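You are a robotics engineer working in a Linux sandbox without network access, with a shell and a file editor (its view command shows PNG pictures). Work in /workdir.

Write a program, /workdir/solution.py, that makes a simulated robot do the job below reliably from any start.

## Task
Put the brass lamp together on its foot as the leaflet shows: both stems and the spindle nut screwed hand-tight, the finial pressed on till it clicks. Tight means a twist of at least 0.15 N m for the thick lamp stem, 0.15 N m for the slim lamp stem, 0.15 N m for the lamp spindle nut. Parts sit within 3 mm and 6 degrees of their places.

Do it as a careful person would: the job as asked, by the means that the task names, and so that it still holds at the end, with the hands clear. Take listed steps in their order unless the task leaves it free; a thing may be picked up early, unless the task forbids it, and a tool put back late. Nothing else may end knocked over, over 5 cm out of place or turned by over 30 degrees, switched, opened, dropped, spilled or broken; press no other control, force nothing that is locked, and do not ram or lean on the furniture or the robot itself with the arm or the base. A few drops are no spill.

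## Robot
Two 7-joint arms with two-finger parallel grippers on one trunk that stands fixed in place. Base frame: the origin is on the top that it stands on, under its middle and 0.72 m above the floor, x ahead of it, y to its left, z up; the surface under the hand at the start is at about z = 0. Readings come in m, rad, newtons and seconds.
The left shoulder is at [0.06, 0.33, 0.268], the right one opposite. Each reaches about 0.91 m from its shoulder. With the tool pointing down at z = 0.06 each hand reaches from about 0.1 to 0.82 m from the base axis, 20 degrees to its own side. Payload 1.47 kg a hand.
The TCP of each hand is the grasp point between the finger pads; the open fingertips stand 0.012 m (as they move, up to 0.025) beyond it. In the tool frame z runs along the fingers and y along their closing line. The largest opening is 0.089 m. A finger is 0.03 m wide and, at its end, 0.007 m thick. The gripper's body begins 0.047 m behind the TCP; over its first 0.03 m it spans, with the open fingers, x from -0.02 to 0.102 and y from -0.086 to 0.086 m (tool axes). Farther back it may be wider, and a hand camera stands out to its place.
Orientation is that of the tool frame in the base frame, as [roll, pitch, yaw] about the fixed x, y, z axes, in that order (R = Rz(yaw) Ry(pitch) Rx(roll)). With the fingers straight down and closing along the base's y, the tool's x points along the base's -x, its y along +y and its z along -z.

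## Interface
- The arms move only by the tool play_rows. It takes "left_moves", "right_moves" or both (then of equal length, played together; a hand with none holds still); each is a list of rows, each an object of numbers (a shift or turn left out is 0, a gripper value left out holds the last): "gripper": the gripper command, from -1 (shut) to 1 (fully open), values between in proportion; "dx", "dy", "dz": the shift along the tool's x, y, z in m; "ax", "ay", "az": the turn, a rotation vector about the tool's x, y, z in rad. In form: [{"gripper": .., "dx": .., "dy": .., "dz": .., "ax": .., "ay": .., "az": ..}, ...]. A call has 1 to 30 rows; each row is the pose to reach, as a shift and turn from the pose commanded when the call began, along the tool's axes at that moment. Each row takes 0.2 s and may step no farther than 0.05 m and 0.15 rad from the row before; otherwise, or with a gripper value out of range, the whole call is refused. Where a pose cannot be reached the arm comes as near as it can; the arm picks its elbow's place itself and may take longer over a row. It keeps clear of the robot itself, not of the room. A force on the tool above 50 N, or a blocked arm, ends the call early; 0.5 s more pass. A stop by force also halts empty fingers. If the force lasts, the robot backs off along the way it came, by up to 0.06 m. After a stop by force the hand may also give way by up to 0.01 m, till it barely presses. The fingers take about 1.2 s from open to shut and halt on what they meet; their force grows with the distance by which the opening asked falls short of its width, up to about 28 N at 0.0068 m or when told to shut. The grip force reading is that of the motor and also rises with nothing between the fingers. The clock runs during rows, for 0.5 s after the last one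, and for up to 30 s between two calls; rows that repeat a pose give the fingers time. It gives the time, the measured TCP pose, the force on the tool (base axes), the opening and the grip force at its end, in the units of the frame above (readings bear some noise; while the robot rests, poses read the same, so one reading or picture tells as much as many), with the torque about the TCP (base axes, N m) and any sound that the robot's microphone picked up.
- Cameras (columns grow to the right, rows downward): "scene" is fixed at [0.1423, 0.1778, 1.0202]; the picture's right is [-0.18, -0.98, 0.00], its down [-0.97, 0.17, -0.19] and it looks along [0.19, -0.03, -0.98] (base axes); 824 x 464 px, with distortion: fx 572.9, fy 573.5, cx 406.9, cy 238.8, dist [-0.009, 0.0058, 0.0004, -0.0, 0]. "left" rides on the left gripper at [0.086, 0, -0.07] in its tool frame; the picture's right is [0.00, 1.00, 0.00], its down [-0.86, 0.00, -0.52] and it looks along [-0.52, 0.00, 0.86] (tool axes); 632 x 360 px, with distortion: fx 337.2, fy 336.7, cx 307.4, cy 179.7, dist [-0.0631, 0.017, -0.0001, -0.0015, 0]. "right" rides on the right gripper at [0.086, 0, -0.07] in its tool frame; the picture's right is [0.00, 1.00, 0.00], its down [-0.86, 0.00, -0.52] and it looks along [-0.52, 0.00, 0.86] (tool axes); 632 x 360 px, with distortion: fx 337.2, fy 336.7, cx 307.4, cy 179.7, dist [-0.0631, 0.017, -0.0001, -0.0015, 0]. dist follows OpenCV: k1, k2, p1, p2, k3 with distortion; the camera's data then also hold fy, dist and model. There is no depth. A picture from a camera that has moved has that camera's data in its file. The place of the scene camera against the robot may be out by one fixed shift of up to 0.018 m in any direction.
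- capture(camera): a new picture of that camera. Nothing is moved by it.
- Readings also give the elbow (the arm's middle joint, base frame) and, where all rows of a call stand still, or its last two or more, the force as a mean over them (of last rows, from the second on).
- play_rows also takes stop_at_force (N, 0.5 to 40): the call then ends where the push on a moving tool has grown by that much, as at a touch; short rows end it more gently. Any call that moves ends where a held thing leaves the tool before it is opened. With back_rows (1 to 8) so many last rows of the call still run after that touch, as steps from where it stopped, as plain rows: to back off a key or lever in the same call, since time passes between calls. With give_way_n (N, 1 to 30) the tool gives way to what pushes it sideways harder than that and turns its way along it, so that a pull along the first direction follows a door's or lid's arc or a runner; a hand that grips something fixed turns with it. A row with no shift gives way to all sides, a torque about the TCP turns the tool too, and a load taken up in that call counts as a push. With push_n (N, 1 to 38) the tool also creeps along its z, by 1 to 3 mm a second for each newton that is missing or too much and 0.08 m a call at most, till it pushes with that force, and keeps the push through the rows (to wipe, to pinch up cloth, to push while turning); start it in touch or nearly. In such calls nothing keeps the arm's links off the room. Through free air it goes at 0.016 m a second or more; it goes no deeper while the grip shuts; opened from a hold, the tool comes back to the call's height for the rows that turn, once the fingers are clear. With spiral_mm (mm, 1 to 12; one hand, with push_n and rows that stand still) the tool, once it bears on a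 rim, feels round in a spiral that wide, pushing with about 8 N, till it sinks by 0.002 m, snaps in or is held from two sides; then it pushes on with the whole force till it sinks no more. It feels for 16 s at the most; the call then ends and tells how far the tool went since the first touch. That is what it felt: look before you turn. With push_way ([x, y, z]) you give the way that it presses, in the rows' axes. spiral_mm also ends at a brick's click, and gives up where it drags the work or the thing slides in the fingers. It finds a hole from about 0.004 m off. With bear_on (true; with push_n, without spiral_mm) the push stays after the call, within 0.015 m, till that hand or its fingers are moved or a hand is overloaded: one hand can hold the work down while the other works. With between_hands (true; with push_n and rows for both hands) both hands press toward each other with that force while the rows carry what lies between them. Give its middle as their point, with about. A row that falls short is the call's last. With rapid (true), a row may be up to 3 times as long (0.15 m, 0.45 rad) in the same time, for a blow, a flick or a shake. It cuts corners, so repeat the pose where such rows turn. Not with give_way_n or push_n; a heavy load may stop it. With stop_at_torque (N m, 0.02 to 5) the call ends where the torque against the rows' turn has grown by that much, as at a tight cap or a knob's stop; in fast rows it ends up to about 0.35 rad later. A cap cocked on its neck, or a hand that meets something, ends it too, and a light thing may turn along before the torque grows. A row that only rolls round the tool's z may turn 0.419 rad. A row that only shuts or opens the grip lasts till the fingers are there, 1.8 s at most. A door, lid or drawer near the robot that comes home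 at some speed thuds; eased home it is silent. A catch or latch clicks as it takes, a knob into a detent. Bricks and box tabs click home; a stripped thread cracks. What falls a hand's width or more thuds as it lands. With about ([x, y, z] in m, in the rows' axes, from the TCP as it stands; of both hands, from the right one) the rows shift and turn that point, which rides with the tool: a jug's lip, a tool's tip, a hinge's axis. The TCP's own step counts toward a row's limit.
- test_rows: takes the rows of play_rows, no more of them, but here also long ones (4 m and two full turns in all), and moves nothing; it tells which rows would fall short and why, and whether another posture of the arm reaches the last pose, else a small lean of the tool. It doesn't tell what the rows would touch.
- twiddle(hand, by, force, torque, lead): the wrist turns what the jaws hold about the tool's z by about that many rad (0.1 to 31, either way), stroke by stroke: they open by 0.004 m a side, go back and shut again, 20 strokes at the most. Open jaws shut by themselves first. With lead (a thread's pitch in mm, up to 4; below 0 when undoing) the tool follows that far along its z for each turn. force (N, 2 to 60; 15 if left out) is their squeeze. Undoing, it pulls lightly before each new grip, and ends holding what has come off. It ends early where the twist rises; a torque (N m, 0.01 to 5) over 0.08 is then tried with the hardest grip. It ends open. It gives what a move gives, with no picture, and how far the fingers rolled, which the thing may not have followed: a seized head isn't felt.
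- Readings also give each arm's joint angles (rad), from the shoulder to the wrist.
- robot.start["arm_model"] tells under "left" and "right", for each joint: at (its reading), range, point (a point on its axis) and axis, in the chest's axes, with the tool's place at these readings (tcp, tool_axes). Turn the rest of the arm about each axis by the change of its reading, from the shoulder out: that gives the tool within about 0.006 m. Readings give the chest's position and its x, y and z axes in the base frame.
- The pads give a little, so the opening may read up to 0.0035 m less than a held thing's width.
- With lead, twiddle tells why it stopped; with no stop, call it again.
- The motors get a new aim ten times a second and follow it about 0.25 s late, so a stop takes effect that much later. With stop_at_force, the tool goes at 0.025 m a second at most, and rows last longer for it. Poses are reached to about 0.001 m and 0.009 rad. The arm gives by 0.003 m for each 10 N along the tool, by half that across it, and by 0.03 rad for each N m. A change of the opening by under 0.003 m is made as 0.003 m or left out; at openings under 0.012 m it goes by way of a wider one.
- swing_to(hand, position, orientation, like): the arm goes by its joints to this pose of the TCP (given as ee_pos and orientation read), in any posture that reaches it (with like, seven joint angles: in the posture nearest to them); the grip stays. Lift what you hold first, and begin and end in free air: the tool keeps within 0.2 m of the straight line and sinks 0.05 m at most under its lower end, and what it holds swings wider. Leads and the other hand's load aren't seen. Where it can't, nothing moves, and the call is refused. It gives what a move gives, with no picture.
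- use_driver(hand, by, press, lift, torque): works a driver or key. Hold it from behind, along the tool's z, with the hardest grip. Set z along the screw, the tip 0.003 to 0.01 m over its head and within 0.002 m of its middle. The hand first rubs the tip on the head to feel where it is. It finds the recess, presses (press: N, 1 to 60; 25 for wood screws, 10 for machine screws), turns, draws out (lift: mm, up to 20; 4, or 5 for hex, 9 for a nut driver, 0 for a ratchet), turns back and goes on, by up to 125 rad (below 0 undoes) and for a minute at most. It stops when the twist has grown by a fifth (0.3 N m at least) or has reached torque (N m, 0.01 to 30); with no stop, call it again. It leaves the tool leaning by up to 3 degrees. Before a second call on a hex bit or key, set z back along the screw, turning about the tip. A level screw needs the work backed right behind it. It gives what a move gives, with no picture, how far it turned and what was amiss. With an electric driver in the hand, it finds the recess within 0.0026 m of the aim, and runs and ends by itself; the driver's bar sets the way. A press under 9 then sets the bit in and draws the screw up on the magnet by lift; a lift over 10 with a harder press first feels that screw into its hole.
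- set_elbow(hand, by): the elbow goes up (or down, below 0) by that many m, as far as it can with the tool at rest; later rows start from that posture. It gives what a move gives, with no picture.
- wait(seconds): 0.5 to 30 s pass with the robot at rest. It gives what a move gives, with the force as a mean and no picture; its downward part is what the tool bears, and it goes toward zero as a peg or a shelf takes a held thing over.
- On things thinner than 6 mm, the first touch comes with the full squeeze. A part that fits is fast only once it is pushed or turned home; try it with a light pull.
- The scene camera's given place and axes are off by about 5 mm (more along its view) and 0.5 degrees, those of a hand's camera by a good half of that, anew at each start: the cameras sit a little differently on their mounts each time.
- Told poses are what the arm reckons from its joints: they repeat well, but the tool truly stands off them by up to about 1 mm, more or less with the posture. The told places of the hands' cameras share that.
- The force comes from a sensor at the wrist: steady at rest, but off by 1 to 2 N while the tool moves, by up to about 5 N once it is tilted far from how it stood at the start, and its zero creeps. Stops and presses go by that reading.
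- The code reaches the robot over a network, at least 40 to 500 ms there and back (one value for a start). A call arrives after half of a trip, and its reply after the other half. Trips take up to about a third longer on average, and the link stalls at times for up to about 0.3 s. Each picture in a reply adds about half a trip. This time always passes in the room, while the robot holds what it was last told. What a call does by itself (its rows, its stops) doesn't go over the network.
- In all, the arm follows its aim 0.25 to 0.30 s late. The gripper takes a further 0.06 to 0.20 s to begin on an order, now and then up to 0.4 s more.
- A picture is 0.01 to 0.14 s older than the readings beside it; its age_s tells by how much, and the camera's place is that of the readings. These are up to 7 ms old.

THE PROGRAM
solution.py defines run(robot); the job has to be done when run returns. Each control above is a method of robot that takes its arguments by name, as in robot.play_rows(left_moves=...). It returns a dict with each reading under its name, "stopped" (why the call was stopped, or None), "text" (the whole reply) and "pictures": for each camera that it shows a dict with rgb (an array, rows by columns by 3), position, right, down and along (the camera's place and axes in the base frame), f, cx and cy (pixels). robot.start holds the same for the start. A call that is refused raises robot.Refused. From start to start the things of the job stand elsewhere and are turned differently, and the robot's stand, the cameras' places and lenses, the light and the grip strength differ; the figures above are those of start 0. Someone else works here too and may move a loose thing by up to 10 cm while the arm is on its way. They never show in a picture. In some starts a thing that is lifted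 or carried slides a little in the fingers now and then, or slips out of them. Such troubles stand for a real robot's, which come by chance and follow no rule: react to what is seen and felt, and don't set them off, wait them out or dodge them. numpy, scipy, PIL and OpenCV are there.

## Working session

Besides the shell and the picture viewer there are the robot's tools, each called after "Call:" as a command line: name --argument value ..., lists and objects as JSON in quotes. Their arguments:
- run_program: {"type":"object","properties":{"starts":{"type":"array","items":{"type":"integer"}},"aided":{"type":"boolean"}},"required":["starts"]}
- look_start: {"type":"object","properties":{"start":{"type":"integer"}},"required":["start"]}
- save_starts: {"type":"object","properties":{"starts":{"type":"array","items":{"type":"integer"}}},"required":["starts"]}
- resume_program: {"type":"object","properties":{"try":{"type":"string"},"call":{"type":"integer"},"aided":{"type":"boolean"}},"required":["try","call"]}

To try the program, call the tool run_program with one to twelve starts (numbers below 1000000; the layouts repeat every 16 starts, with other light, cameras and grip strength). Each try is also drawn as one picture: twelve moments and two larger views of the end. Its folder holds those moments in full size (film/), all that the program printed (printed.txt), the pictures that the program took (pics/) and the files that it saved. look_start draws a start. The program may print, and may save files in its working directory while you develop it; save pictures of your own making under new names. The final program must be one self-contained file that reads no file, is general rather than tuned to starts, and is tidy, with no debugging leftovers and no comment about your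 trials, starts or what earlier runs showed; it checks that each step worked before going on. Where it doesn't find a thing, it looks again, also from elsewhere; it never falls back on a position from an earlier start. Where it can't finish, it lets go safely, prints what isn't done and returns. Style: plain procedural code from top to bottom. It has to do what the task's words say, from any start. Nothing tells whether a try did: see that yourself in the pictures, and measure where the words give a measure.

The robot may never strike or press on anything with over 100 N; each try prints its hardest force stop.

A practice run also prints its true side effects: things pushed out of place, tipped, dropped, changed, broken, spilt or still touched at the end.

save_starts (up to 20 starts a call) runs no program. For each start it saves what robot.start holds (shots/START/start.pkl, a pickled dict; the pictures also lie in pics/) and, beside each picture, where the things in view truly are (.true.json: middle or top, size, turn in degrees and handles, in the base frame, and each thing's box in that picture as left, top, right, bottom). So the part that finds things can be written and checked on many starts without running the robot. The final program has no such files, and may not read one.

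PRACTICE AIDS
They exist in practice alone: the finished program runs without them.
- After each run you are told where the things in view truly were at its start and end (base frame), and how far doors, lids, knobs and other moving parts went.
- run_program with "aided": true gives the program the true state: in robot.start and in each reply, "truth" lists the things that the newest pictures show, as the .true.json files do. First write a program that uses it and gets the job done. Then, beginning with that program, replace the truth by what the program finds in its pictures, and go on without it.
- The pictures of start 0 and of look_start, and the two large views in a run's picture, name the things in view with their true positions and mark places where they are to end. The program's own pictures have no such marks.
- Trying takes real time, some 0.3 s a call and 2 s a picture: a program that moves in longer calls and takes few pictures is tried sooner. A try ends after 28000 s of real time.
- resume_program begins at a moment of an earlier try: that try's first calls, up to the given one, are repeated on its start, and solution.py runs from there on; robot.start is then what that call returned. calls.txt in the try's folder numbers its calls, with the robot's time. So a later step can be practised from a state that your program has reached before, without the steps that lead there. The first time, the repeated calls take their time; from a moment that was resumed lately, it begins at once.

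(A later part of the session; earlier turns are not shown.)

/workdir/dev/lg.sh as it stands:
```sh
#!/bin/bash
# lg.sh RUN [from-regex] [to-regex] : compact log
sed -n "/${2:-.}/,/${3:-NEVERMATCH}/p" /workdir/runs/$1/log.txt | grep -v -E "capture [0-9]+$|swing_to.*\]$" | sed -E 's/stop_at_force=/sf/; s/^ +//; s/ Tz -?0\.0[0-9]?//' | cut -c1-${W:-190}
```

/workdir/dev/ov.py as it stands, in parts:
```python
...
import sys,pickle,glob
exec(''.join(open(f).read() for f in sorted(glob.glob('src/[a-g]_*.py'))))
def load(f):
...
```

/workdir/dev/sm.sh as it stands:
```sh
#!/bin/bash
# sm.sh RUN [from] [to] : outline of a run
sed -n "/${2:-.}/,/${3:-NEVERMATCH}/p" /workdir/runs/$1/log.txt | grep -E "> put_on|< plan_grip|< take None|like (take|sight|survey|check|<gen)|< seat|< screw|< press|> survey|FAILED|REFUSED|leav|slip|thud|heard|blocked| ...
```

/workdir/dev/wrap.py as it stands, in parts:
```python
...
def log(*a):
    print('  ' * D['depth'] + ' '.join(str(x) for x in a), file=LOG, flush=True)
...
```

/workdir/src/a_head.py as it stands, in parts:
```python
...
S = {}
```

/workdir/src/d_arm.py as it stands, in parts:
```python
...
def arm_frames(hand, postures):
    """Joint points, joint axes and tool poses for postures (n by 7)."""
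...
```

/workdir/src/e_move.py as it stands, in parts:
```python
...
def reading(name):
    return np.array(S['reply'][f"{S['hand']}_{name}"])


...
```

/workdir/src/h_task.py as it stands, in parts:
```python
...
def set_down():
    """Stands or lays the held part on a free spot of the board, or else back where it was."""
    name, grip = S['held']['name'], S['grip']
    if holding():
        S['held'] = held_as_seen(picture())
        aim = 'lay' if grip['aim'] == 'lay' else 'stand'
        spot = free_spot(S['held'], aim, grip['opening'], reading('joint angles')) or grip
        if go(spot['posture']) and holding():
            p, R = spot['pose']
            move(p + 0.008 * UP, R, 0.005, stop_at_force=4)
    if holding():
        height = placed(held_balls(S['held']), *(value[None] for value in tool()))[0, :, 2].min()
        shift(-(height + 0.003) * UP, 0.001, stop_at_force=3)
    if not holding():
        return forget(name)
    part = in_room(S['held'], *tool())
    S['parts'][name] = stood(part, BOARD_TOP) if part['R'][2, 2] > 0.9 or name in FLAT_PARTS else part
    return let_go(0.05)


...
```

```bash
cd /workdir; W=250 dev/lg.sh 020_start119 "put_on nut" "> survey" | sed -n '/> seat/,$p' | head -40; grep -E "^ *(42[0-9]|466) " runs/020_start119/log.txt | grep swing | cut -c1-330
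```

```text
> seat
399 t867 7xdx-1.7,dy1e+02,dz3.5 [299.2 328.1 252.2] F -0.2 -1.1 -1.6 w24.8/27.1 h32.8
400 t868 4xdx0.36,dz19 sf4 [299.5 327.7 233.6] F -0.4 -1.3 -1.6 w24.8/27.1 h14.2
401 t870 18xdz17 sf3 [300.1 327.3 228.0] F -0.4 -1.7 -0.3 w24.8/26.2 h8.6 STOP 8: force
402 t888 1x push_n=8 spiral_mm=4 [300.1 327.3 227.9] F -0.9 -3.8 6.9 w24.8/26.7 h8.5 the left tool went since the first touch: [0.0, 0.0, -0.0001]
403 t889 2xdz-7.3 [299.0 328.1 230.3] F -0.5 -1.0 -2.0 w24.8/26.3 h10.9
404 t890 1xdx2.4,dy-1.5,dz-2.9,az0.01 sf4 [301.6 327.7 233.2] F -0.4 -1.5 -1.6 w24.8/26.9 h13.8
405 t892 17xdz17 sf3 [301.4 327.3 228.7] F -0.8 -1.3 -0.2 w23.9/26.1 h9.3 STOP 8: force
406 t909 1x push_n=8 spiral_mm=4 [301.5 327.2 228.4] F -2.4 0.8 7.2 w23.9/26.1 h9.0 the left tool went since the first touch: [0.0001, -0.0001, -0.0002]
407 t910 2xdz-7.3 [301.2 327.3 228.5] F 4.2 0.9 -7.0 w23.9/25.5 h9.1
408 t911 2xdx-3.7,dy2.4,dz-4.7 sf4 [300.7 326.6 228.8] F 3.8 0.9 -4.9 w23.9/25.7 h9.4 STOP 2: force
409 t929 1x push_n=8 spiral_mm=4 [301.9 327.2 228.3] F -3.1 -4.0 9.6 w23.9/26.0 h8.9 the left tool went since the first touch: [0.0002, 0.0, -0.0002]
410 t930 2xdz-7.5 [301.2 327.1 228.5] F 4.3 -3.2 -6.8 w23.9/26.3 h9.1
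411 t931 2xdx-3.5,dy-1.2,dz-4.7 sf4 [300.5 327.7 228.9] F 4.1 -3.0 -4.7 w23.9/26.3 h9.5 STOP 2: force
412 t948 1x push_n=8 spiral_mm=4 [301.8 326.9 228.2] F -0.3 -0.4 6.9 w23.9/25.9 h8.8 the left tool went since the first touch: [0.0001, -0.0001, -0.0002]
413 t949 2xdz-7.7 [301.5 326.9 228.3] F 3.9 -1.1 -8.1 w23.9/25.4 h8.9
414 t950 2xdx-0.67,dy2.6,dz-4.9,az0.014 sf4 [300.3 326.3 228.9] F 4.7 -0.8 -2.5 w23.9/26.0 h9.5 STOP 2: force
415 t968 1x push_n=8 spiral_mm=4 [301.7 326.6 228.1] F -1.3 -4.1 7.6 w23.9/26.1 h8.7 the left tool went since the first touch: [0.0001, 0.0, -0.0002]
416 t969 2xdz-7.8 [300.6 327.2 228.5] F 4.1 -3.0 -7.8 w23.9/25.7 h9.1
417 t970 2xdz-18 [298.5 327.4 240.0] F -0.4 -1.4 -23.3 w23.9/25.5 h20.6
< seat False gap 20.6 truth [298.0 327.0 223.0] tilt 0
> set_down
like held_as_seen 0.43 nut mid [299.8 326.3 225.4] az -11 tilt 1.1 truth [298.0 327.0 223.0] tilt 0
< held_as_seen base [1.8 0.0 34.9] axis [ 0.002 -0.001 -1.   ] -> base [1.8 0.0 34.9] axis [ 0.002 -0.001 -1.   ]
421 t974 swing_to [412.2 486.7 227.6] F -2.1 -2.3 -11.7 w24.5/26.1 q [-0.4, -0.3, -0.0, 2.4, 0.0, 1.1, -1.1] stops so far: 1, the hardest at 107 N stopped: the force on the tool passed its limit at 107 N (the readings are from after the stop)
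go FAILED
422 t975 30xdx-3.7,dy4.8,dz2e+02 sf3 [411.7 486.2 227.8] F 0.5 -0.8 -16.5 w24.5/25.9 stops so far: 1, the hardest at 107 N STOP 2: force
423 t977 1xgripper-0.15 [411.5 486.4 228.4] F -0.3 -1.3 0.1 w37.6/0.1 stops so far: 1, the hardest at 107 N
424 t979 4xdz-50 [411.6 485.8 277.6] F -0.6 -1.2 0.1 w37.6/0.0 stops so far: 1, the hardest at 107 N
< set_down None
> take nut
425 t980 1xgripper1 [411.8 485.7 277.6] F -0.6 -1.3 0.1 w88.7/0.0 stops so far: 1, the hardest at 107 N
426 t982 swing_to [441.7 443.3 314.1] F -0.3 -1.2 -0.1 w88.7/0.0 q [-0.3, -0.5, -0.0, 2.3, -0.0, 1.0, 0.1] stops so far: 1, the hardest at 107 N
427 t984 wait [441.7 443.5 313.9] F -0.4 -1.2 -0.2 w88.7/0.0 stops so far: 1, the hardest at 107 N
429 t986 swing_to [441.3 207.8 314.1] F -0.6 -1.1 0.1 w88.7/0.0 q [0.3, -0.5, 0.0, 2.3, 0.0, 1.0, -0.1] stops so far: 1, the hardest at 107 N
430 t987 wait [442.0 208.3 314.2] F -0.5 -1.2 0.2 w88.7/0.1 stops so far: 1, the hardest at 107 N
432 t988 swing_to [279.1 181.2 313.6] F -0.4 -1.3 0.0 w88.7/0.1 q [0.5, -1.0, -0.0, 2.6, 0.1, 1.3, -0.6] stops so far: 1, the hardest at 107 N
433 t990 wait [279.3 181.2 313.5] F -0.3 -1.4 0.0 w88.7/0.0 stops so far: 1, the hardest at 107 N
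435 t992 swing_to [278.8 471.6 313.9] F -0.5 -1.4 0.1 w88.7/0.0 q [-0.5, -1.0, 0.0, 2.6, -0.2, 1.3, 0.6] stops so far: 1, the hardest at 107 N
436 t993 wait [279.2 471.2 313.9] F -0.6 -1.3 0.1 w88.7/0.1 stops so far: 1, the hardest at 107 N
    420 t973 swing_to [388.4 478.5 258.0] F -2.0 -0.9 -23.2 Tz 0.0 w23.9/26.8 q [-0.4, -0.4, 0.0, 2.3, 0.0, 1.2, -1.1]
    421 t974 swing_to [412.2 486.7 227.6] F -2.1 -2.3 -11.7 Tz -0.02 w24.5/26.1 q [-0.4, -0.3, -0.0, 2.4, 0.0, 1.1, -1.1] stops so far: 1, the hardest at 107 N stopped: the force on the tool passed its limit at 107 N (the readings are from after the stop)
    426 t982 swing_to [441.7 443.3 314.1] F -0.3 -1.2 -0.1 Tz 0.03 w88.7/0.0 q [-0.3, -0.5, -0.0, 2.3, -0.0, 1.0, 0.1] stops so far: 1, the hardest at 107 N
    429 t986 swing_to [441.3 207.8 314.1] F -0.6 -1.1 0.1 Tz 0.03 w88.7/0.0 q [0.3, -0.5, 0.0, 2.3, 0.0, 1.0, -0.1] stops so far: 1, the hardest at 107 N
      466 t1041 swing_to [367.2 522.1 252.2] F -0.8 -1.2 0.5 Tz -0.07 w88.7/0.2 q [-0.4, -0.5, 0.1, 2.6, -0.5, 1.0, 0.6] stops so far: 2, the hardest at 107 N stopped: the force on the tool passed its limit at 50 N (the readings are from after the stop)
```

```bash
cd /workdir; for s in 120 124; do echo == $s; W=150 dev/sm.sh 020_start$s "put_on $([ $s = 120 ] && echo finial || echo thick)" | grep -v "^survey" | head -34; done
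```

```text
== 120
> put_on finial
plan lay merit -3.4 w 26 p 100  [556.1 267.2 8.3] az 96 tilt 110.2
take 0.59 finial mid [556.4 265.1 8.3] az 99 tilt 110.2 truth [555.0 268.0 10.0] tilt 115
< take None
> survey
> survey
plan lay merit -1.8 w 26 p 100  [556.2 267.2 9.1] az 96 tilt 117.3
take 0.74 finial mid [556.7 266.9 9.1] az 96 tilt 117.3 truth [555.0 268.0 10.0] tilt 115
515 swing_to REFUSED it found no way there; nothing moved
go FAILED
plan lay merit -2.0 w 26 p 100  [556.7 267.4 9.0] az 96 tilt 117.3
take 0.73 finial mid [556.5 267.5 9.0] az 96 tilt 117.3 truth [555.0 268.0 10.0] tilt 115
531 swing_to REFUSED it found no way there; nothing moved
go FAILED
plan lay merit -3.2 w 26 p 100  [557.8 267.3 8.8] az 96 tilt 117.3
take 0.72 finial mid [557.3 267.0 8.8] az 96 tilt 117.3 truth [556.0 268.0 10.0] tilt 115
plan stand merit 5.0 w 26 p 72  [417.5 123.4 21.4] az 80 tilt 90.0
take 0.86 finial mid [419.6 121.9 21.4] az 79 tilt 90.0 truth [419.0 123.0 22.0] tilt 90
564 swing_to REFUSED it found no way there; nothing moved
go FAILED
plan stand merit 5.0 w 26 p 72  [419.9 122.3 20.9] az 79 tilt 90.0
take 0.86 finial mid [419.9 121.5 20.9] az 80 tilt 90.0 truth [420.0 123.0 22.0] tilt 90
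580 swing_to REFUSED it found no way there; nothing moved
go FAILED
plan stand merit 5.0 w 26 p 72  [420.1 121.4 20.9] az 80 tilt 90.0
take 0.86 finial mid [420.4 121.0 20.9] az 79 tilt 90.0 truth [420.0 123.0 22.0] tilt 90
596 swing_to REFUSED it found no way there; nothing moved
go FAILED
plan stand merit 5.0 w 26 p 72  [420.8 120.5 20.9] az 79 tilt 90.0
take 0.86 finial mid [421.2 120.8 20.9] az 80 tilt 90.0 truth [421.0 122.0 22.0] tilt 90
612 swing_to REFUSED it found no way there; nothing moved
go FAILED
plan stand merit 5.0 w 26 p 72  [421.2 120.6 20.9] az 80 tilt 90.1
take 0.86 finial mid [421.3 120.2 20.9] az 80 tilt 90.1 truth [421.0 122.0 22.0] tilt 90
== 124
> put_on thick
plan stand merit 5.0 w 32 p 64  [207.5 392.1 24.5] az -21 tilt 90.8
take 0.82 thick mid [208.8 391.7 24.5] az -21 tilt 90.8 truth [209.0 391.0 25.0] tilt 90
plan lamp merit 5.8 w 32 p 0  [417.2 375.4 57.0] az 0 tilt 0.0
take 0.74 thick mid [416.0 373.3 57.0] az 0 tilt 0.0 truth [418.0 373.0 57.0] tilt 0
go FAILED
> survey
plan stand merit 4.8 w 32 p 72  [396.1 267.4 22.5] az -104 tilt 96.7
take 0.85 thick mid [396.3 267.2 22.5] az -105 tilt 96.7 truth [397.0 267.0 23.0] tilt 96
234 swing_to REFUSED it found no way there; nothing moved
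go FAILED
plan stand merit 4.9 w 32 p 72  [396.4 267.3 22.3] az -105 tilt 96.7
take 0.85 thick mid [395.7 267.3 22.3] az -104 tilt 96.7 truth [397.0 268.0 23.0] tilt 96
250 swing_to REFUSED it found no way there; nothing moved
go FAILED
plan stand merit 4.9 w 32 p 72  [395.7 267.3 22.2] az -104 tilt 96.7
take 0.86 thick mid [395.0 267.8 22.2] az -104 tilt 96.7 truth [396.0 268.0 23.0] tilt 96
266 swing_to REFUSED it found no way there; nothing moved
go FAILED
plan stand merit 4.8 w 32 p 72  [395.6 268.0 22.0] az -104 tilt 96.7
take 0.86 thick mid [395.0 269.1 22.0] az -104 tilt 96.7 truth [396.0 269.0 23.0] tilt 96
282 swing_to REFUSED it found no way there; nothing moved
go FAILED
plan stand merit 4.9 w 32 p 72  [395.7 268.7 21.7] az -104 tilt 96.7
take 0.86 thick mid [394.8 269.2 21.7] az -104 tilt 96.7 truth [396.0 268.0 23.0] tilt 96
298 swing_to REFUSED it found no way there; nothing moved
go FAILED
plan stand merit 4.8 w 32 p 72  [394.6 269.9 21.8] az -104 tilt 96.6
take 0.86 thick mid [393.9 269.9 21.8] az -104 tilt 96.6 truth [395.0 269.0 23.0] tilt 96
314 swing_to REFUSED it found no way there; nothing moved
go FAILED
plan stand merit 4.8 w 32 p 72  [394.3 270.2 21.7] az -104 tilt 96.5
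take 0.87 thick mid [393.6 270.2 21.7] az -103 tilt 96.5 truth [395.0 270.0 23.0] tilt 96
330 swing_to REFUSED it found no way there; nothing moved
```

```bash
cd /workdir; awk '/plan_grip lamp merit 5.8 w 32/{p=1} p' runs/020_start124/log.txt | head -22 | sed -E 's/^ +//' | tail -13 | cut -c1-250; echo; for s in 112 113 114 115 116 117 118 119 120 124 127; do grep -H -E "left the|leaves|slipp|heard|passed its limit|blocked|out of reach|REFUSED" runs/020_start$s/log.txt | sed -E 's/runs.020_start//; s/.log.txt: */ /' | cut -c1-210 | head -5; done
```

```text
199 t305 1xgripper-0.38 [416.0 373.3 60.0] F -0.1 0.1 0.0 Tz 0.0 w32.8/16.0
200 t306 1xgripper-0.47 [416.0 373.3 60.0] F 0.0 0.2 0.0 Tz 0.01 w32.8/27.0
201 t309 7xdz-40 stop_at_force=15 [415.3 373.3 100.0] F 0.0 -0.4 -3.1 Tz -0.01 w28.1/16.2
< take lamp merit 5.8 w 32 lean 0 roll 0
202 t311 swing_to [406.0 280.8 111.2] F 0.2 -0.4 0.2 Tz -0.01 w23.2/0.0 q [0.1, -0.2, 0.0, 2.6, -0.0, 0.7, 2.1] stopped: the held thing left the tool
go FAILED
> set_down
< set_down None
> take thick stem
203 t312 1xgripper1 [406.5 283.2 111.4] F -0.1 -0.1 -0.1 Tz -0.01 w88.7/0.1
204 t315 swing_to [440.3 342.8 314.4] F 0.0 -0.2 0.0 Tz -0.01 w88.7/0.1 q [0.0, -0.5, 0.0, 2.4, -0.1, 1.1, 0.4]
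206 capture 51
207 t319 swing_to [441.3 108.8 313.8] F 0.1 0.0 0.0 Tz -0.01 w88.7/0.0 q [0.5, -0.3, 0.0, 2.2, -0.1, 1.0, 0.2]

113 121 swing_to REFUSED it found no way there; nothing moved
113 287 swing_to REFUSED it found no way there; nothing moved
114 93 t166 swing_to [407.9 177.9 93.7] F -0.5 -3.8 0.9 Tz 0.0 w18.9/0.1 q [0.3, -0.1, 0.1, 2.6, 0.0, 0.7, 1.7] stopped: the held thing left the tool
114 373 t851 swing_to [447.8 69.0 131.5] F 2.9 0.9 1.8 Tz -0.02 w16.0/0.0 q [0.6, 0.1, -0.0, 2.2, -0.0, 0.8, -2.3] stopped: the held thing left the tool
114 531 t1269 1xdz0.99 [304.1 158.5 264.7] F -2.7 2.9 32.2 Tz 0.0 w16.0/28.2 h21.3 heard: snap
118 196 swing_to REFUSED it found no way there; nothing moved
118 198 swing_to REFUSED it found no way there; nothing moved
118 200 swing_to REFUSED it found no way there; nothing moved
118 202 swing_to REFUSED it found no way there; nothing moved
118 204 swing_to REFUSED it found no way there; nothing moved
119 78 t128 7xdz-40 stop_at_force=15 [375.8 460.4 62.2] F -0.2 0.1 -0.1 Tz 0.0 w18.4/0.0 STOP 5: the held thing left the tool
119 421 t974 swing_to [412.2 486.7 227.6] F -2.1 -2.3 -11.7 Tz -0.02 w24.5/26.1 q [-0.4, -0.3, -0.0, 2.4, 0.0, 1.1, -1.1] stops so far: 1, the hardest at 107 N stopped: the force on the tool passed its limit at
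119 466 t1041 swing_to [367.2 522.1 252.2] F -0.8 -1.2 0.5 Tz -0.07 w88.7/0.2 q [-0.4, -0.5, 0.1, 2.6, -0.5, 1.0, 0.6] stops so far: 2, the hardest at 107 N stopped: the force on the tool passed its limit at 50
120 515 swing_to REFUSED it found no way there; nothing moved
120 531 swing_to REFUSED it found no way there; nothing moved
120 564 swing_to REFUSED it found no way there; nothing moved
120 580 swing_to REFUSED it found no way there; nothing moved
120 596 swing_to REFUSED it found no way there; nothing moved
124 125 t193 7xdz-40 stop_at_force=15 [399.6 371.2 65.0] F -0.2 -0.1 -0.3 Tz -0.02 w18.3/0.1 STOP 6: the held thing left the tool
124 202 t311 swing_to [406.0 280.8 111.2] F 0.2 -0.4 0.2 Tz -0.01 w23.2/0.0 q [0.1, -0.2, 0.0, 2.6, -0.0, 0.7, 2.1] stopped: the held thing left the tool
124 234 swing_to REFUSED it found no way there; nothing moved
124 250 swing_to REFUSED it found no way there; nothing moved
124 266 swing_to REFUSED it found no way there; nothing moved
127 203 t509 7xdx-13,dz-38 stop_at_force=15 [376.3 455.2 78.8] F -0.6 0.6 -0.2 Tz 0.0 w17.3/0.0 STOP 7: the held thing left the tool
127 280 t754 7xdz-40 stop_at_force=15 [422.5 170.0 55.6] F -1.0 0.2 -0.6 Tz 0.01 w71.6/0.0 STOP 5: the held thing left the tool
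127 325 t831 7xdx2.2,dz-40 stop_at_force=15 [192.8 115.1 75.7] F -1.0 0.4 -0.1 Tz 0.01 w16.4/0.4 STOP 7: the held thing left the tool
127 466 t1279 1xdx-0.4,dy-0.3,dz0.99 [303.2 325.4 262.1] F -2.2 0.3 23.9 Tz 0.01 w18.4/28.0 h18.5 heard: snap
```

```bash
cd /workdir; cat > dev/seats.py <<'X'
import re,sys,glob
Z={'dish':50,'thick stem':97,'bead':116,'collar':131,'slim stem':164,'bowl':187,'nut':204,'finial':236}
rows={k:[] for k in Z}
for d in sorted(glob.glob(f'runs/{sys.argv[1]}_*')):
    name=None; on=False
    for l in open(d+'/log.txt'):
        l=l.strip()
        if l.startswith('> put_on'): name=l[9:]
        if l=='> seat': on=True; out=d[-3:]+':'; tl=None; continue
        m=re.match(r'\d+ t(\d+) .* h(-?[\d.]+)',l)
        if on and m:
            t=int(m[1])
            if 'sf3' in l or 'stop_at_force=3' in l: out+=f" T{m[2]}"
            if 'spiral' in l: out+=f" S{m[2]}({t-tl}s)"
            tl=t
        if on and l.startswith('< seat'):
            on=False; out+=' '+l.split()[2][0]; rows[name].append(out)
        if name in('thick stem','slim stem','nut') and m and 'twiddle' in l: rows[name][-1]+=' r'+re.search(r'rolled: ([\d.]+)',l)[1][:4]
        if l.startswith('> tighten'): n=0
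        if 'az0.03' in l and 'push_n=8' in l: n+=1; tz=re.search(r'Tz (\S+)',l)[1]; h=m[2]
        if l.startswith('< tighten'): rows[name][-1]+=f' n{n} Tz{tz} h{h}'
        if l.startswith('< screw_on') and 'False' in l: rows[name][-1]+=' FAIL'
for k,v in rows.items(): print(k,' | '.join(v))
X
python3 dev/seats.py 020; W=110 dev/lg.sh 020_start114 "> press_on" "< press_on" | cut -d' ' -f3- ; for s in 118 127; do W=110 dev/lg.sh 020_start$s "> press_on" "< press_on" | grep -E "heard|gripper-1"; done
```

```text
dish 113: T-0.1 T | 114: T-0.3 T | 115: T12.9 S0.3(7s) T | 116: T13.1 S-0.5(8s) T | 117: T14.9 S-0.3(7s) T | 118: T11.5 S-0.0(7s) T | 119: T13.5 S-0.5(18s) T | 120: T15.1 S0.2(5s) T | 124: T0.3 T | 127: T-0.0 T
thick stem 113: T8.8 S4.8(5s) T r16.2 r8.18 n4 Tz0.32 h-0.2 | 114: T8.8 S4.8(8s) T r19.3 r5.06 n2 Tz0.54 h0.2 | 115: T4.9 T r17.9 r6.58 n3 Tz0.3 h0.0 | 116: T8.6 S4.5(8s) T r16.2 r8.06 n13 Tz0.35 h-0.1 | 117: T8.9 S5.1(5s) T r16.0 r8.53 n2 Tz0.3 h0.5 | 118: T8.9 S4.7(5s) T r19.1 r5.37 n2 Tz0.61 h0.4 | 119: T7.5 S4.8(7s) T r16.0 r8.09 n2 Tz0.51 h-0.6 | 120: T8.4 S4.5(7s) T r16.0 r8.67 n3 Tz0.32 h-0.0 | 127: T4.9 T r15.0 r9.46 n3 Tz0.34 h0.3
bead 114: T38.8 S-0.6(7s) T | 115: T37.4 S-1.5(10s) T | 116: T37.9 S-0.8(5s) T | 117: T37.4 S-1.7(12s) T | 118: T38.2 S-1.1(6s) T | 119: T-0.6 T | 120: T37.3 S-2.2(6s) T | 127: T0.3 T
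collar 114: T-0.2 T | 115: T16.8 S-0.7(3s) T | 116: T16.9 S-0.4(6s) T | 117: T0.1 T | 118: T-0.3 T | 119: T-0.3 T | 120: T16.8 S-0.9(3s) T | 127: T-0.2 T
slim stem 114: T10.1 S6.2(13s) T r16.2 r8.08 n8 Tz0.27 h2.0 | 115: T7.4 S4.5(10s) T r16.4 r7.78 n25 Tz0.12 h0.6 r0.0 n10 Tz0.26 h0.4 | 118: T4.5 T r16.2 r8.06 n6 Tz0.25 h1.0 | 119: T7.7 S4.6(5s) T r18.3 r5.42 n9 Tz0.34 h0.5 | 120: T7.4 S4.4(9s) T r16.4 r8.20 n4 Tz0.3 h0.5 | 127: T9.3 S5.4(10s) T r16.4 r8.06 n3 Tz0.27 h1.7
bowl 114: T-0.8 T | 115: T12.7 S-5.5(19s) T | 118: T-1.4 T | 119: T-0.5 T | 120: T-1.0 T | 127: T13.9 S-0.7(3s) T
nut 114: T8.6 S6.6(18s) T r14.4 r15.7 r6.31 n25 Tz0.14 h-3.4 r0.0 n9 Tz0.24 h-1.1 | 118: T8.1 S5.4(17s) T r15.3 r15.7 r5.39 n13 Tz0.27 h0.2 | 119: T8.6 S8.5(18s) T9.3 S9.0(17s) S8.9(18s) S8.8(17s) S8.7(18s) F | 120: T6.7 T r15.1 r15.7 r5.37 n16 Tz0.25 h1.2 | 127: T8.6 S5.8(18s) T r8.13 n25 Tz0.03 h3.5 r16.2 r8.70 r3.24 n12 Tz0.28 h-0.4
finial 114: T8.4 S-0.1(4s) T | 118: T7.9 S-1.1(6s) T | 127: T6.3 S-0.8(18s) T

1xgripper-0.1 [304.5 159.1 243.3] F -0.2 0.3 -1.0 w40.3/0.1 h-0.1
3xdz-22 [304.3 159.1 265.3] F -0.1 0.4 -1.0 w40.3/0.1 h21.9
1xgripper-1 [304.6 158.9 265.8] F 0.1 0.5 -1.2 w16.3/27.8 h22.4
1xdz1 [304.7 158.8 265.7] F -0.2 0.5 1.6 w16.3/27.7 h22.3
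1xdz1 [304.8 158.7 265.7] F -0.9 0.8 3.4 w16.3/27.2 h22.3
1xdz1 [304.7 158.7 265.7] F 0.6 0.3 4.8 w16.3/27.5 h22.3
1xdz1 [304.9 158.5 265.7] F -2.0 1.7 7.0 w16.3/28.1 h22.3
1xdz1 [304.8 158.8 265.7] F -2.0 -0.3 8.3 w16.3/28.1 h22.3
1xdz1 [304.8 158.6 265.7] F -1.6 1.3 10.2 w16.3/28.0 h22.3
1xdz1 [304.8 158.4 265.6] F -2.0 2.0 12.2 w16.3/28.2 h22.2
1xdz1 [304.7 158.7 265.6] F -1.2 0.3 13.4 w16.3/28.4 h22.2
1xdz1 [304.6 158.5 265.6] F -1.1 1.9 14.9 w16.0/27.4 h22.2
1xdz1 [304.7 158.6 265.6] F -2.2 0.7 16.8 w16.0/28.4 h22.2
1xdz1 [304.8 158.5 265.6] F -3.1 0.7 18.7 w16.0/27.9 h22.2
1xdy0.34,dz0.99 [304.6 158.4 265.6] F -1.3 0.6 19.4 w16.0/27.8 h22.2
1xdz1 [304.6 158.5 265.6] F -2.4 0.8 22.1 w16.0/27.7 h22.2
1xdz0.99 [304.7 158.4 265.6] F -3.1 1.3 23.4 w16.0/28.2 h22.2
1xdy0.32,dz0.99 [304.7 158.4 265.5] F -3.5 1.8 25.5 w16.0/27.9 h22.1
1xdx-0.31,dy0.34,dz0.99 [304.6 158.4 265.5] F -2.4 1.6 27.0 w16.0/28.2 h22.1
1xdz0.99 [304.6 158.4 265.5] F -2.8 1.8 28.6 w16.0/28.0 h22.1
1xdz0.99 [304.6 158.3 265.5] F -3.4 2.3 30.6 w16.0/27.5 h22.1
1xdx-0.37,dy0.32,dz0.99 [304.4 158.3 265.4] F -2.4 1.9 31.7 w16.0/28.2 h22.0
1xdz0.99 [304.1 158.5 264.7] F -2.7 2.9 32.2 w16.0/28.2 h21.3 heard: snap
4xdz-9.3 [303.6 159.0 264.7] F 5.1 -1.6 15.0 w16.0/28.1 h21.3
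2xdx0.54,dy-0.6,dz-4.5 [303.5 159.2 264.8] F 5.6 -3.3 7.4 w16.0/27.4 h21.4
True
383 t1026 1xgripper-1 [301.9 227.0 270.5] F -1.9 0.6 7.0 w10.4/27.3 h26.2
397 t1038 1xdz0.99 [301.1 226.8 269.5] F -2.3 2.3 29.3 w10.0/27.7 h25.2 heard: snap
453 t1265 1xgripper-1 [304.0 325.7 263.1] F -1.3 0.2 4.5 w18.4/27.9 h19.5
466 t1279 1xdx-0.4,dy-0.3,dz0.99 [303.2 325.4 262.1] F -2.2 0.3 23.9 w18.4/28.0 h18.5 heard: snap
```

```bash
cd /workdir; cat > dev/gf.py <<'X'
import sys,pickle,glob
exec(''.join(open(f).read() for f in sorted(glob.glob('src/[a-g]_*.py'))))
np.set_printoptions(precision=2,suppress=True,linewidth=200)
for f in sys.argv[1:]:
    g=pickle.load(open(f,'rb'))[0]; s,r=pickle.load(open(f.replace('/G','/S').replace('.pkl','_gofail.pkl'),'rb')); S.update(s); S['reply']=r
    q=reading('joint angles'); _,_,p,R=arm_frames('left',np.linspace(q,g,9))
    print(f[9:],'held',S['held'] and S['held']['name'],'\n  from',q,np.round(p[0]*1e3),'\n  to  ',g,np.round(p[-1]*1e3),'z',R[-1][:,2],'x',R[-1][:,0],'zs',np.round(p[:,2]*1e3))
X
python3 dev/gf.py runs/020_start113/G*.pkl $(ls runs/020_start118/G*.pkl | head -5) $(ls runs/020_start120/G*.pkl | head -3) $(ls runs/020_start124/G*.pkl | sed -n 2p) runs/020_start11[4-7]/G*.pkl | head -60; echo; grep -h -B1 -A3 -E "set_down" runs/020_start1{14,18,27,19}/log.txt | grep -E "swing_to.* q " | sed -E 's/.*swing_to (\[[^]]*\]).* q /\1 /' | awk -F'[][]' '{split($4,a,","); if (a[5]>0.9||a[5]<-0.9) print}' | head
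```

```text
start113/G121.pkl held None 
  from [ 0.54  0.28  0.03  1.51 -0.01  1.35  1.97] [533.  33. 290.] 
  to   [ 1.32  0.27  0.    1.53 -0.    1.35  0.27] [ 198. -209.  290.] z [-0.  0. -1.] x [ 0.5  -0.87 -0.  ] zs [290. 290. 290. 290. 290. 290. 290. 290. 290.]
start113/G287.pkl held None 
  from [ 0.55  0.28  0.02  1.51 -0.01  1.35  1.96] [533.  34. 289.] 
  to   [ 1.32  0.27  0.    1.53 -0.    1.35  0.27] [ 198. -209.  290.] z [-0.  0. -1.] x [ 0.5  -0.87 -0.  ] zs [289. 289. 289. 289. 289. 289. 289. 289. 290.]
start118/G196.pkl held None 
  from [ 1.21  0.93 -0.02  1.43 -0.55  1.92  2.75] [331.  12.  67.] 
  to   [ 0.73 -0.12  0.    2.53  0.    0.73  1.7 ] [342.  76. 116.] z [-0.  0. -1.] x [ 0.57  0.82 -0.  ] zs [ 67.  66.  68.  71.  77.  85.  94. 105. 116.]
start118/G198.pkl held None 
  from [ 1.21  0.94 -0.02  1.43 -0.55  1.92  2.75] [331.  12.  66.] 
  to   [ 0.73 -0.12  0.    2.53  0.    0.73  2.23] [342.  76. 116.] z [-0.  0. -1.] x [ 0.08  1.   -0.  ] zs [ 66.  66.  68.  71.  77.  85.  94. 105. 116.]
start118/G200.pkl held None 
  from [ 1.21  0.94 -0.02  1.43 -0.55  1.92  2.75] [331.  12.  66.] 
  to   [ 0.73 -0.12  0.    2.53  0.    0.73  2.75] [342.  76. 116.] z [-0. -0. -1.] x [-0.43  0.9  -0.  ] zs [ 66.  66.  68.  71.  77.  85.  94. 105. 116.]
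start118/G202.pkl held None 
  from [ 1.21  0.94 -0.02  1.43 -0.55  1.92  2.75] [331.  12.  66.] 
  to   [ 0.73 -0.12  0.    2.53  0.    0.73  1.18] [342.  76. 116.] z [-0.  0. -1.] x [ 0.9   0.43 -0.  ] zs [ 66.  66.  68.  71.  77.  85.  94. 105. 116.]
start118/G204.pkl held None 
  from [ 1.21  0.94 -0.02  1.43 -0.55  1.92  2.75] [331.  12.  66.] 
  to   [ 0.73 -0.12  0.    2.53  0.    0.73  0.66] [342.  76. 116.] z [ 0.  0. -1.] x [ 1.   -0.08 -0.  ] zs [ 66.  66.  68.  71.  77.  85.  94. 105. 116.]
start120/G515.pkl held finial 
  from [0.23 0.22 0.07 2.37 1.55 0.04 0.58] [548. 250.  76.] 
  to   [-0.1  -0.27  0.    2.86  0.2   0.4  -0.63] [392. 357.  82.] z [ 0.17 -0.06 -0.98] x [ 0.92 -0.34  0.18] zs [76. 86. 93. 97. 98. 96. 93. 88. 82.]
start120/G531.pkl held finial 
  from [0.27 0.22 0.02 2.37 1.55 0.05 0.58] [549. 251.  77.] 
  to   [-0.1  -0.26  0.    2.85  0.19  0.4  -0.62] [392. 357.  81.] z [ 0.16 -0.06 -0.98] x [ 0.92 -0.34  0.17] zs [77. 86. 93. 96. 97. 96. 93. 88. 81.]
start120/G564.pkl held finial 
  from [ 0.47  0.06 -0.05  2.48  0.57  0.6   1.33] [420. 124.  79.] 
  to   [ 0.12  0.5   0.    2.23  1.4   1.3  -2.72] [445.  66.  73.] z [-0.17 -0.94 -0.31] x [-0.06 -0.31  0.95] zs [79. 66. 57. 52. 50. 52. 56. 64. 73.]
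start124/G234.pkl held thick stem 
  from [ 0.41 -0.02 -0.06  2.55 -0.57  0.86 -1.04] [402. 281.  80.] 
  to   [ 0.44  0.57  0.    2.07 -0.89  1.56  2.74] [445. 359.  80.] z [-0.16  0.94 -0.31] x [-0.06  0.31  0.95] zs [80. 76. 73. 72. 72. 73. 74. 77. 80.]
start114/G093.pkl held dish 
  from [ 0.29 -0.07  0.12  2.55  0.02  0.66  1.68] [408. 178.  94.] 
  to   [ 0.8  -0.18  0.    2.61 -0.    0.72  0.89] [309.  75. 111.] z [-0.  0. -1.] x [1.   0.09 0.  ] zs [ 94.  96.  98. 101. 103. 105. 107. 109. 111.]
start114/G373.pkl held nut 
  from [ 0.62  0.11 -0.02  2.21 -0.01  0.81 -2.32] [448.  69. 131.] 
  to   [ 0.34 -0.4   0.    2.36  0.01  1.19 -0.88] [395. 210. 255.] z [-0.   -0.01 -1.  ] x [ 0.34 -0.94  0.01] zs [131. 150. 168. 185. 201. 216. 230. 243. 255.]
```

```bash
cd /workdir; awk '/> put_on slim/{p=1} /> put_on bowl/{p=0} p' runs/020_start115/log.txt | grep -E "az0.03|twiddle|gripper-1" | sed -E 's/^ +//; s/1xaz0.03 push_n=8 //; s/by=31.*1.25//' | awk 'NR<5||NR%3==0' | cut -c1-110; echo; awk '/> put_on nut/{p=1} /> put_on finial/{p=0} p' runs/020_start114/log.txt | grep -E "az0.03|twiddle|gripper-1|spiral" | sed -E 's/^ +//; s/1xaz0.03 push_n=8 //; s/by=31.*1.25//' | awk 'NR<7||NR%3==0' | cut -c1-110; grep -E "like (sight_lamp|survey).*lamp mid" runs/020_start114/log.txt | sed -E 's/^ +like //; s/ az.*truth//' | tr '\n' ';'
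```

```text
252 t616 twiddle  [301.0 226.3 167.5] F 0.0 0.1 0.0 Tz 0.01 w37.6/0.1 h2.9 fingers rolled: 16.406 strokes: 6
253 t675 twiddle  [301.4 226.7 165.2] F 0.3 0.5 0.3 Tz 0.0 w38.0/0.0 h0.6 fingers rolled: 7.784 strokes: 7 sto
254 t676 1xgripper-1 [301.4 226.6 165.2] F 0.1 0.4 0.3 Tz -0.01 w24.8/28.2 h0.6
255 t677 [301.5 226.6 165.1] F -3.8 1.8 7.2 Tz 0.1 w25.2/27.2 h0.5
257 t679 [301.6 226.6 165.0] F -4.6 2.2 9.5 Tz 0.15 w25.2/27.5 h0.4
260 t682 [301.6 226.5 165.0] F -3.7 1.0 7.3 Tz 0.19 w25.2/27.8 h0.4
263 t685 [301.6 226.4 164.9] F -3.4 1.8 7.2 Tz 0.22 w24.8/27.6 h0.3
266 t687 [301.8 226.2 165.2] F -4.9 2.5 9.4 Tz 0.03 w25.2/27.6 h0.6
269 t690 [301.9 226.2 165.2] F -3.9 1.5 7.1 Tz 0.02 w25.2/27.6 h0.6
272 t693 [301.9 226.2 165.2] F -0.4 -0.7 5.6 Tz 0.02 w25.2/27.9 h0.6
275 t696 [302.0 226.2 165.2] F -2.9 0.1 9.7 Tz 0.04 w25.2/27.7 h0.6
278 t698 [302.0 226.2 165.2] F -1.1 -0.8 7.4 Tz 0.11 w25.2/27.4 h0.6
282 t714 1xgripper-1 [302.2 226.2 165.1] F 0.2 0.6 0.0 Tz 0.04 w24.8/28.0 h0.5
285 t717 [302.8 226.0 165.1] F -3.4 1.7 6.7 Tz 0.15 w24.8/27.8 h0.5
288 t720 [303.1 225.8 165.1] F -4.1 2.6 8.8 Tz 0.19 w24.8/27.9 h0.5
291 t723 [303.2 225.7 165.0] F -2.0 2.7 7.9 Tz 0.25 w24.8/27.9 h0.4

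409 t922 1x push_n=8 spiral_mm=4 [302.2 175.7 224.9] F -6.3 0.0 5.7 Tz -0.03 w24.8/27.2 h6.6 the left tool wen
411 t984 twiddle  [301.2 177.0 222.3] F 0.2 0.1 -0.8 Tz -0.01 w38.1/0.1 h4.0 fingers rolled: 14.486 strokes: 7
412 t1053 twiddle  [301.4 176.6 218.7] F 0.1 0.2 -0.9 Tz -0.01 w38.1/0.1 h0.4 fingers rolled: 15.708 strokes: 
413 t1102 twiddle  [301.3 176.8 218.3] F 0.6 0.4 -0.8 Tz -0.01 w38.1/0.0 h0.0 fingers rolled: 6.318 strokes: 5
414 t1103 1xgripper-1 [301.3 176.8 218.2] F 0.5 0.8 -0.5 Tz -0.01 w24.8/27.7 h-0.1
415 t1104 [301.4 176.8 218.2] F -2.3 2.2 5.9 Tz 0.09 w24.8/28.0 h-0.1
418 t1107 [301.6 176.7 218.2] F -2.8 3.1 8.0 Tz 0.17 w24.8/27.9 h-0.1
421 t1109 [301.7 176.7 218.0] F -2.9 3.1 7.7 Tz 0.18 w24.8/28.6 h-0.3
424 t1112 [302.0 176.5 217.3] F -3.2 3.2 8.1 Tz 0.18 w24.8/28.4 h-1.0
427 t1114 [301.9 176.3 216.9] F -2.7 3.2 8.1 Tz 0.18 w24.8/27.6 h-1.4
430 t1117 [301.9 176.5 216.4] F -0.6 2.2 6.6 Tz 0.19 w24.8/28.1 h-1.9
433 t1120 [301.6 176.3 216.0] F -3.2 3.6 9.7 Tz 0.13 w24.8/27.7 h-2.3
436 t1122 [301.9 176.3 215.3] F -1.9 -0.6 8.6 Tz 0.11 w24.8/27.8 h-3.0
439 t1125 [302.1 176.3 214.9] F 0.1 2.6 6.9 Tz 0.14 w24.8/27.6 h-3.4
444 t1142 [302.1 176.1 218.2] F -3.1 2.8 8.2 Tz 0.12 w24.8/27.5 h-0.1
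447 t1144 [302.4 176.1 217.7] F -2.9 2.0 8.6 Tz 0.27 w24.8/28.2 h-0.6
450 t1147 [302.6 176.1 217.4] F -2.7 2.8 7.9 Tz 0.2 w24.8/28.0 h-0.9
survey 0.91 lamp mid [300.2 174.6 33.5] [302.0 175.0 34.0] tilt 0;survey 0.90 lamp mid [300.0 174.7 33.5] [302.0 175.0 34.0] tilt 0;survey 0.90 lamp mid [300.1 174.8 33.5] [302.0 175.0 34.0] tilt 0;survey 0.89 lamp mid [300.1 174.7 33.5] [302.0 175.0 34.0] tilt 0;sight_lamp 0.95 lamp mid [299.9 174.7 33.5] [302.0 175.0 34.0] tilt 0;sight_lamp 0.84 lamp mid [299.2 174.8 33.5] [302.0 175.0 34.0] tilt 0;sight_lamp 0.82 lamp mid [298.8 175.5 77.0] [301.0 175.0 34.0] tilt 0;sight_lamp 0.72 lamp mid [299.8 175.4 77.0] [301.0 175.0 34.0] tilt 0;sight_lamp 0.74 lamp mid [298.9 175.4 77.0] [301.0 175.0 34.0] tilt 0;sight_lamp 0.78 lamp mid [301.1 175.2 101.2] [302.0 175.0 34.0] tilt 0;survey 0.76 lamp mid [300.4 174.7 102.8] [302.0 175.0 34.0] tilt 0;sight_lamp 0.69 lamp mid [299.8 174.7 102.8] [302.0 175.0 34.0] tilt 0;sight_lamp 0.66 lamp mid [302.8 162.3 116.8] [304.0 162.0 34.0] tilt 0;
```

```bash
cd /workdir; grep -E "^ *(18[6-9]|19[0-9]|20[0-9]) " runs/020_start118/log.txt | grep -E "swing|4xdz" | sed -E 's/^ +//; s/F .* q /q /' | cut -c1-120; echo; grep -h -E "swing_to.* q " runs/020_start1*/log.txt | sed -E 's/.*swing_to (\[[^]]*\]).* q /\1 /' | awk -F'[][]' '{split($4,a,","); if ((a[5]>0.5||a[5]<-0.5) && (a[7]>2.2||a[7]<-2.2)) print}' | cut -c1-80 | head -20; echo; awk '/> put_on nut/{p=1} p' runs/020_start114/log.txt | awk '/^ *45[0-9] /{p=1} p' | grep -v -E "capture|like" | sed -E 's/^ +//' | cut -c1-130 | head -12; grep -E "^ *(4[5-9][0-9]|50[0-9]) " runs/020_start114/log.txt | grep -E "F [^T]*[0-9]{2}\.[0-9] .*Tz|STOP" | cut -c1-150 | head
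```

```text
189 t436 swing_to [215.1 61.9 127.9] q [0.9, -0.5, -0.0, 2.9, 0.4, 0.7, 1.8]
190 t439 swing_to [338.9 58.7 87.2] q [1.2, 0.8, -0.0, 1.7, -0.6, 1.8, 2.8]
194 t446 4xdz-50 [330.6 12.0 66.4] F 0.3 0.1 0.0 Tz 0.04 w39.2/0.1
196 swing_to REFUSED it found no way there; nothing moved
198 swing_to REFUSED it found no way there; nothing moved
200 swing_to REFUSED it found no way there; nothing moved
202 swing_to REFUSED it found no way there; nothing moved
204 swing_to REFUSED it found no way there; nothing moved
206 t455 swing_to [208.9 -65.1 424.8] q [1.1, -0.4, 0.1, 1.9, 0.0, 1.4, 1.4]
207 t458 swing_to [341.8 76.3 115.7] q [0.8, -0.1, -0.1, 2.5, -0.0, 0.7, 0.1]

[443.9 309.7 81.1] [0.5, 0.5, -0.0, 2.1, -0.8, 1.5, 2.7]
[452.5 265.1 243.1] [0.6, 0.3, 0.0, 1.9, -0.7, 1.9, 2.5]
[442.1 311.1 79.9] [0.6, 0.6, -0.0, 2.0, -0.8, 1.6, 2.7]
[450.9 264.0 236.2] [0.7, 0.4, -0.0, 1.8, -0.8, 1.9, 2.5]
[304.4 15.4 98.9] [1.4, 0.5, 0.0, 2.1, -0.9, 1.6, 2.7]
[442.5 42.9 72.9] [0.2, 0.5, 0.0, 2.2, 1.4, 1.3, -2.7]
[453.0 90.6 231.1] [0.1, 0.1, -0.0, 2.3, 1.3, 1.4, -2.4]
[442.6 41.2 72.2] [0.2, 0.5, 0.0, 2.2, 1.5, 1.3, -2.7]
[449.9 87.8 231.0] [0.1, 0.1, -0.0, 2.3, 1.3, 1.4, -2.4]
[327.9 58.6 78.9] [0.2, 0.6, 0.0, 2.1, 0.9, 1.5, -2.7]
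[432.5 184.0 91.4] [0.9, 0.5, -0.0, 2.2, -1.1, 1.5, 2.7]
[409.2 143.9 248.7] [1.0, 0.2, 0.0, 2.2, -1.0, 1.7, 2.4]
[597.8 99.6 106.6] [0.4, 0.3, 0.1, 2.2, -2.3, 0.6, 2.6]
[597.1 99.1 155.3] [0.4, 0.2, 0.0, 2.2, -2.1, 0.5, 2.5]
[447.9 354.2 74.8] [0.5, 0.6, -0.0, 2.1, -0.9, 1.6, 2.7]
[456.4 77.4 72.8] [0.2, 0.4, 0.0, 2.2, 1.3, 1.1, -2.6]
[357.8 86.4 199.9] [1.2, 0.3, 0.0, 2.1, -0.9, 1.8, 2.6]
[358.1 85.9 89.4] [1.2, 0.6, 0.0, 2.0, -0.8, 1.6, 2.7]
[333.3 44.8 248.7] [1.3, 0.3, 0.0, 1.9, -0.8, 1.9, 2.5]
[444.5 362.6 79.9] [0.5, 0.6, -0.0, 2.1, -0.9, 1.6, 2.7]

450 t1147 1xaz0.03 push_n=8 [302.6 176.1 217.4] F -2.7 2.8 7.9 Tz 0.2 w24.8/28.0 h-0.9
451 t1148 1xaz0.03 push_n=8 [302.6 176.2 217.3] F 0.2 0.5 5.1 Tz 0.24 w24.8/27.3 h-1.0
452 t1149 1xaz0.03 push_n=8 [302.6 176.1 217.2] F -1.1 1.2 7.8 Tz 0.24 w24.8/28.3 h-1.1
< tighten True
< screw_on True
453 t1151 1xgripper-0.15 [302.6 176.1 217.1] F 0.2 0.6 -0.7 Tz -0.01 w38.1/0.1 h-32.2
454 t1152 4xdz-60 [301.6 176.4 273.1] F 0.4 0.5 -0.9 Tz -0.01 w38.1/0.0
< put_on None
> put_on finial
> take finial
< plan_grip lay merit 3.5 w 44 lean 6 roll -4 pitch 90 of finial mid [389.3 185.4 21.4] az -61 tilt 93.8
455 t1156 1xgripper0.35 [301.7 176.6 272.9] F 0.4 0.4 -1.2 Tz -0.01 w60.0/0.0
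    470 t1182 20xdz20 stop_at_force=3 [423.5 279.0 38.6] F 0.1 0.3 -0.9 Tz 0.0 w44.5/27.1 STOP 10: force
    488 t1213 21xdx-20,dz6.5 stop_at_force=3 [443.2 41.5 35.7] F -0.1 -0.3 -1.0 Tz 0.07 w26.9/27.1 STOP 10: force
    507 t1243 17xdy0.41,dz17 stop_at_force=3 [303.4 161.8 251.8] F -0.3 0.6 -0.6 Tz 0.0 w25.9/26.7 h8.4 STOP 9: force
    508 t1247 1x push_n=8 spiral_mm=4 [304.5 159.0 243.3] F -0.4 0.6 0.2 Tz 0.0 w25.9/27.8 h-0.1 the left tool went since the first touch: [0.0008, -0
```

```bash
cd /workdir; python3 - <<'X'
import pickle,glob
for f in sorted(glob.glob('runs/020_start114/P*.pkl')):
    if int(f[-7:-4])>440:
        t=pickle.load(open(f,'rb'))[2]; print(f[-8:-4],[(x['name'][:12],x['centre']) for x in t if 'foot' in x['name'] or 'board' in x['name'] or 'oil bowl' in x['name']])
X
awk '/> put_on finial/{p=1} p' runs/020_start114/log.txt | grep -E "swing_to|plan_grip|^ *> " | sed -E 's/^ +//; s/ Tz.* q / q /' | head -14 | cut -c1-140
```

```text
P459 [('spouted oil ', [0.299, 0.179, 0.187]), ('blue polishi', [0.343, 0.175, 0.005]), ('lamp foot', [0.302, 0.176, 0.034])]
P467 [('spouted oil ', [0.299, 0.179, 0.187]), ('blue polishi', [0.343, 0.175, 0.005]), ('lamp foot', [0.302, 0.176, 0.034])]
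P476 [('spouted oil ', [0.299, 0.179, 0.187]), ('blue polishi', [0.343, 0.175, 0.005]), ('lamp foot', [0.302, 0.176, 0.034])]
P484 [('spouted oil ', [0.299, 0.179, 0.187]), ('blue polishi', [0.343, 0.175, 0.005]), ('lamp foot', [0.302, 0.176, 0.034])]
P495 [('spouted oil ', [0.302, 0.165, 0.187]), ('blue polishi', [0.343, 0.174, 0.005]), ('lamp foot', [0.304, 0.162, 0.034])]
P504 [('spouted oil ', [0.302, 0.165, 0.187]), ('lamp foot', [0.304, 0.162, 0.034]), ('blue polishi', [0.343, 0.174, 0.005])]
P538 [('spouted oil ', [0.302, 0.165, 0.187]), ('lamp foot', [0.304, 0.162, 0.034]), ('blue polishi', [0.343, 0.174, 0.005])]
> put_on finial
> take finial
< plan_grip lay merit 3.5 w 44 lean 6 roll -4 pitch 90 of finial mid [389.3 185.4 21.4] az -61 tilt 93.8
456 t1159 swing_to [307.3 -12.2 424.6] F 0.1 0.4 -1.0 q [0.9, -0.3, 0.0, 1.9, 0.0, 1.4, -0.5]
457 t1162 swing_to [404.9 189.2 95.3] F 0.1 0.7 -0.5 q [0.5, -0.0, -0.1, 2.5, 0.0, 0.8, 0.9]
> set_down
468 t1177 swing_to [422.2 279.7 77.6] F 0.2 0.3 -2.1 q [0.1, -0.1, 0.0, 2.6, 0.0, 0.6, 0.7]
> take finial
< plan_grip stand merit 5.0 w 26 lean 18 roll -0 pitch 72 of finial mid [416.0 274.5 22.3] az -60 tilt 90.0
474 t1190 swing_to [426.0 257.1 95.4] F 0.1 0.2 -0.7 q [0.2, 0.1, 0.1, 2.4, -0.3, 1.0, -0.6]
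> set_down
485 t1207 swing_to [442.8 41.8 343.3] F 0.0 0.6 -2.1 q [0.2, -0.1, -0.0, 2.2, 1.3, 1.4, -2.1]
486 t1208 swing_to [442.6 41.2 72.2] F 0.2 0.3 -1.8 q [0.2, 0.5, 0.0, 2.2, 1.5, 1.3, -2.7]
> take finial
```

```bash
cd /workdir; grep -E "^ *(48[2-9]|49[0-5]) " runs/020_start114/log.txt | sed -E 's/^ +//; s/ Tz [-0-9.]+//' | cut -c1-150; cat > dev/moved.py <<'X'
import pickle,glob,sys,numpy as np
for d in sorted(glob.glob(f'runs/{sys.argv[1]}_*')):
    last={}; out=[]
    for f in sorted(glob.glob(d+'/P*.pkl')):
        p,r,t=pickle.load(open(f,'rb'))
        for x in t or []:
            n=x['name']; c=np.array(x['centre'])
            if not ('lamp' in n or 'oil' in n or 'board' in n) or 'leaflet' in n: continue
            if n in last and np.linalg.norm(c-last[n][0])>0.008 and c[2]<0.036 and last[n][0][2]<0.036: out.append(f"{n.replace('lamp ','')[:8]} {last[n][1]}-{f[-7:-4]} {np.round((c-last[n][0])*1e3).astype(int).tolist()}")
            last[n]=(c,f[-7:-4])
    print(d[-3:],' | '.join(out))
X
python3 dev/moved.py 020
```

```text
482 t1202 7xdx-12,dz-38 stop_at_force=15 [417.7 270.9 78.2] F 0.0 0.2 -1.7 w26.9/27.6
484 capture 76
485 t1207 swing_to [442.8 41.8 343.3] F 0.0 0.6 -2.1 w26.9/27.3 q [0.2, -0.1, -0.0, 2.2, 1.3, 1.4, -2.1]
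486 t1208 swing_to [442.6 41.2 72.2] F 0.2 0.3 -1.8 w26.9/27.7 q [0.2, 0.5, 0.0, 2.2, 1.5, 1.3, -2.7]
487 t1210 7xdx-30,dz9.5 stop_at_force=4 [442.9 41.4 42.1] F 0.2 0.6 -1.9 w26.9/27.3
488 t1213 21xdx-20,dz6.5 stop_at_force=3 [443.2 41.5 35.7] F -0.1 -0.3 -1.0 w26.9/27.1 STOP 10: force
489 t1214 1xgripper-0.1 [443.2 41.5 35.7] F -0.2 0.3 -0.7 w40.0/0.1
490 t1216 4xdz-50 [450.9 88.7 51.2] F -0.1 0.7 -0.6 w40.0/0.1
491 t1217 1xgripper-0.1 [450.9 88.4 50.9] F 0.0 0.1 -1.2 w40.0/0.1
492 t1218 swing_to [449.9 87.8 231.0] F 0.1 0.3 -0.9 w40.0/0.1 q [0.1, 0.1, -0.0, 2.3, 1.3, 1.4, -2.4]
493 t1221 swing_to [440.0 24.8 103.2] F -0.2 0.3 -0.7 w40.0/0.0 q [0.6, 0.2, 0.1, 2.1, -0.0, 0.8, -2.7]
495 capture 77
112 
113 
114 drip dis 086-097 [-27, -88, 7] | drip dis 131-139 [7, 4, -6] | spindle  366-377 [15, 36, 0] | foot 484-495 [2, -14, 0]
115 spindle  096-105 [21, -9, 0]
116 slim ste 123-132 [-56, 31, -9]
117 
118 
119 pointed  419-428 [10, 6, 0] | blue pol 419-428 [10, 7, 0]
120 
124 
126 
127 slim ste 197-209 [-16, 2, 0] | spindle  319-331 [29, -34, -2]
```

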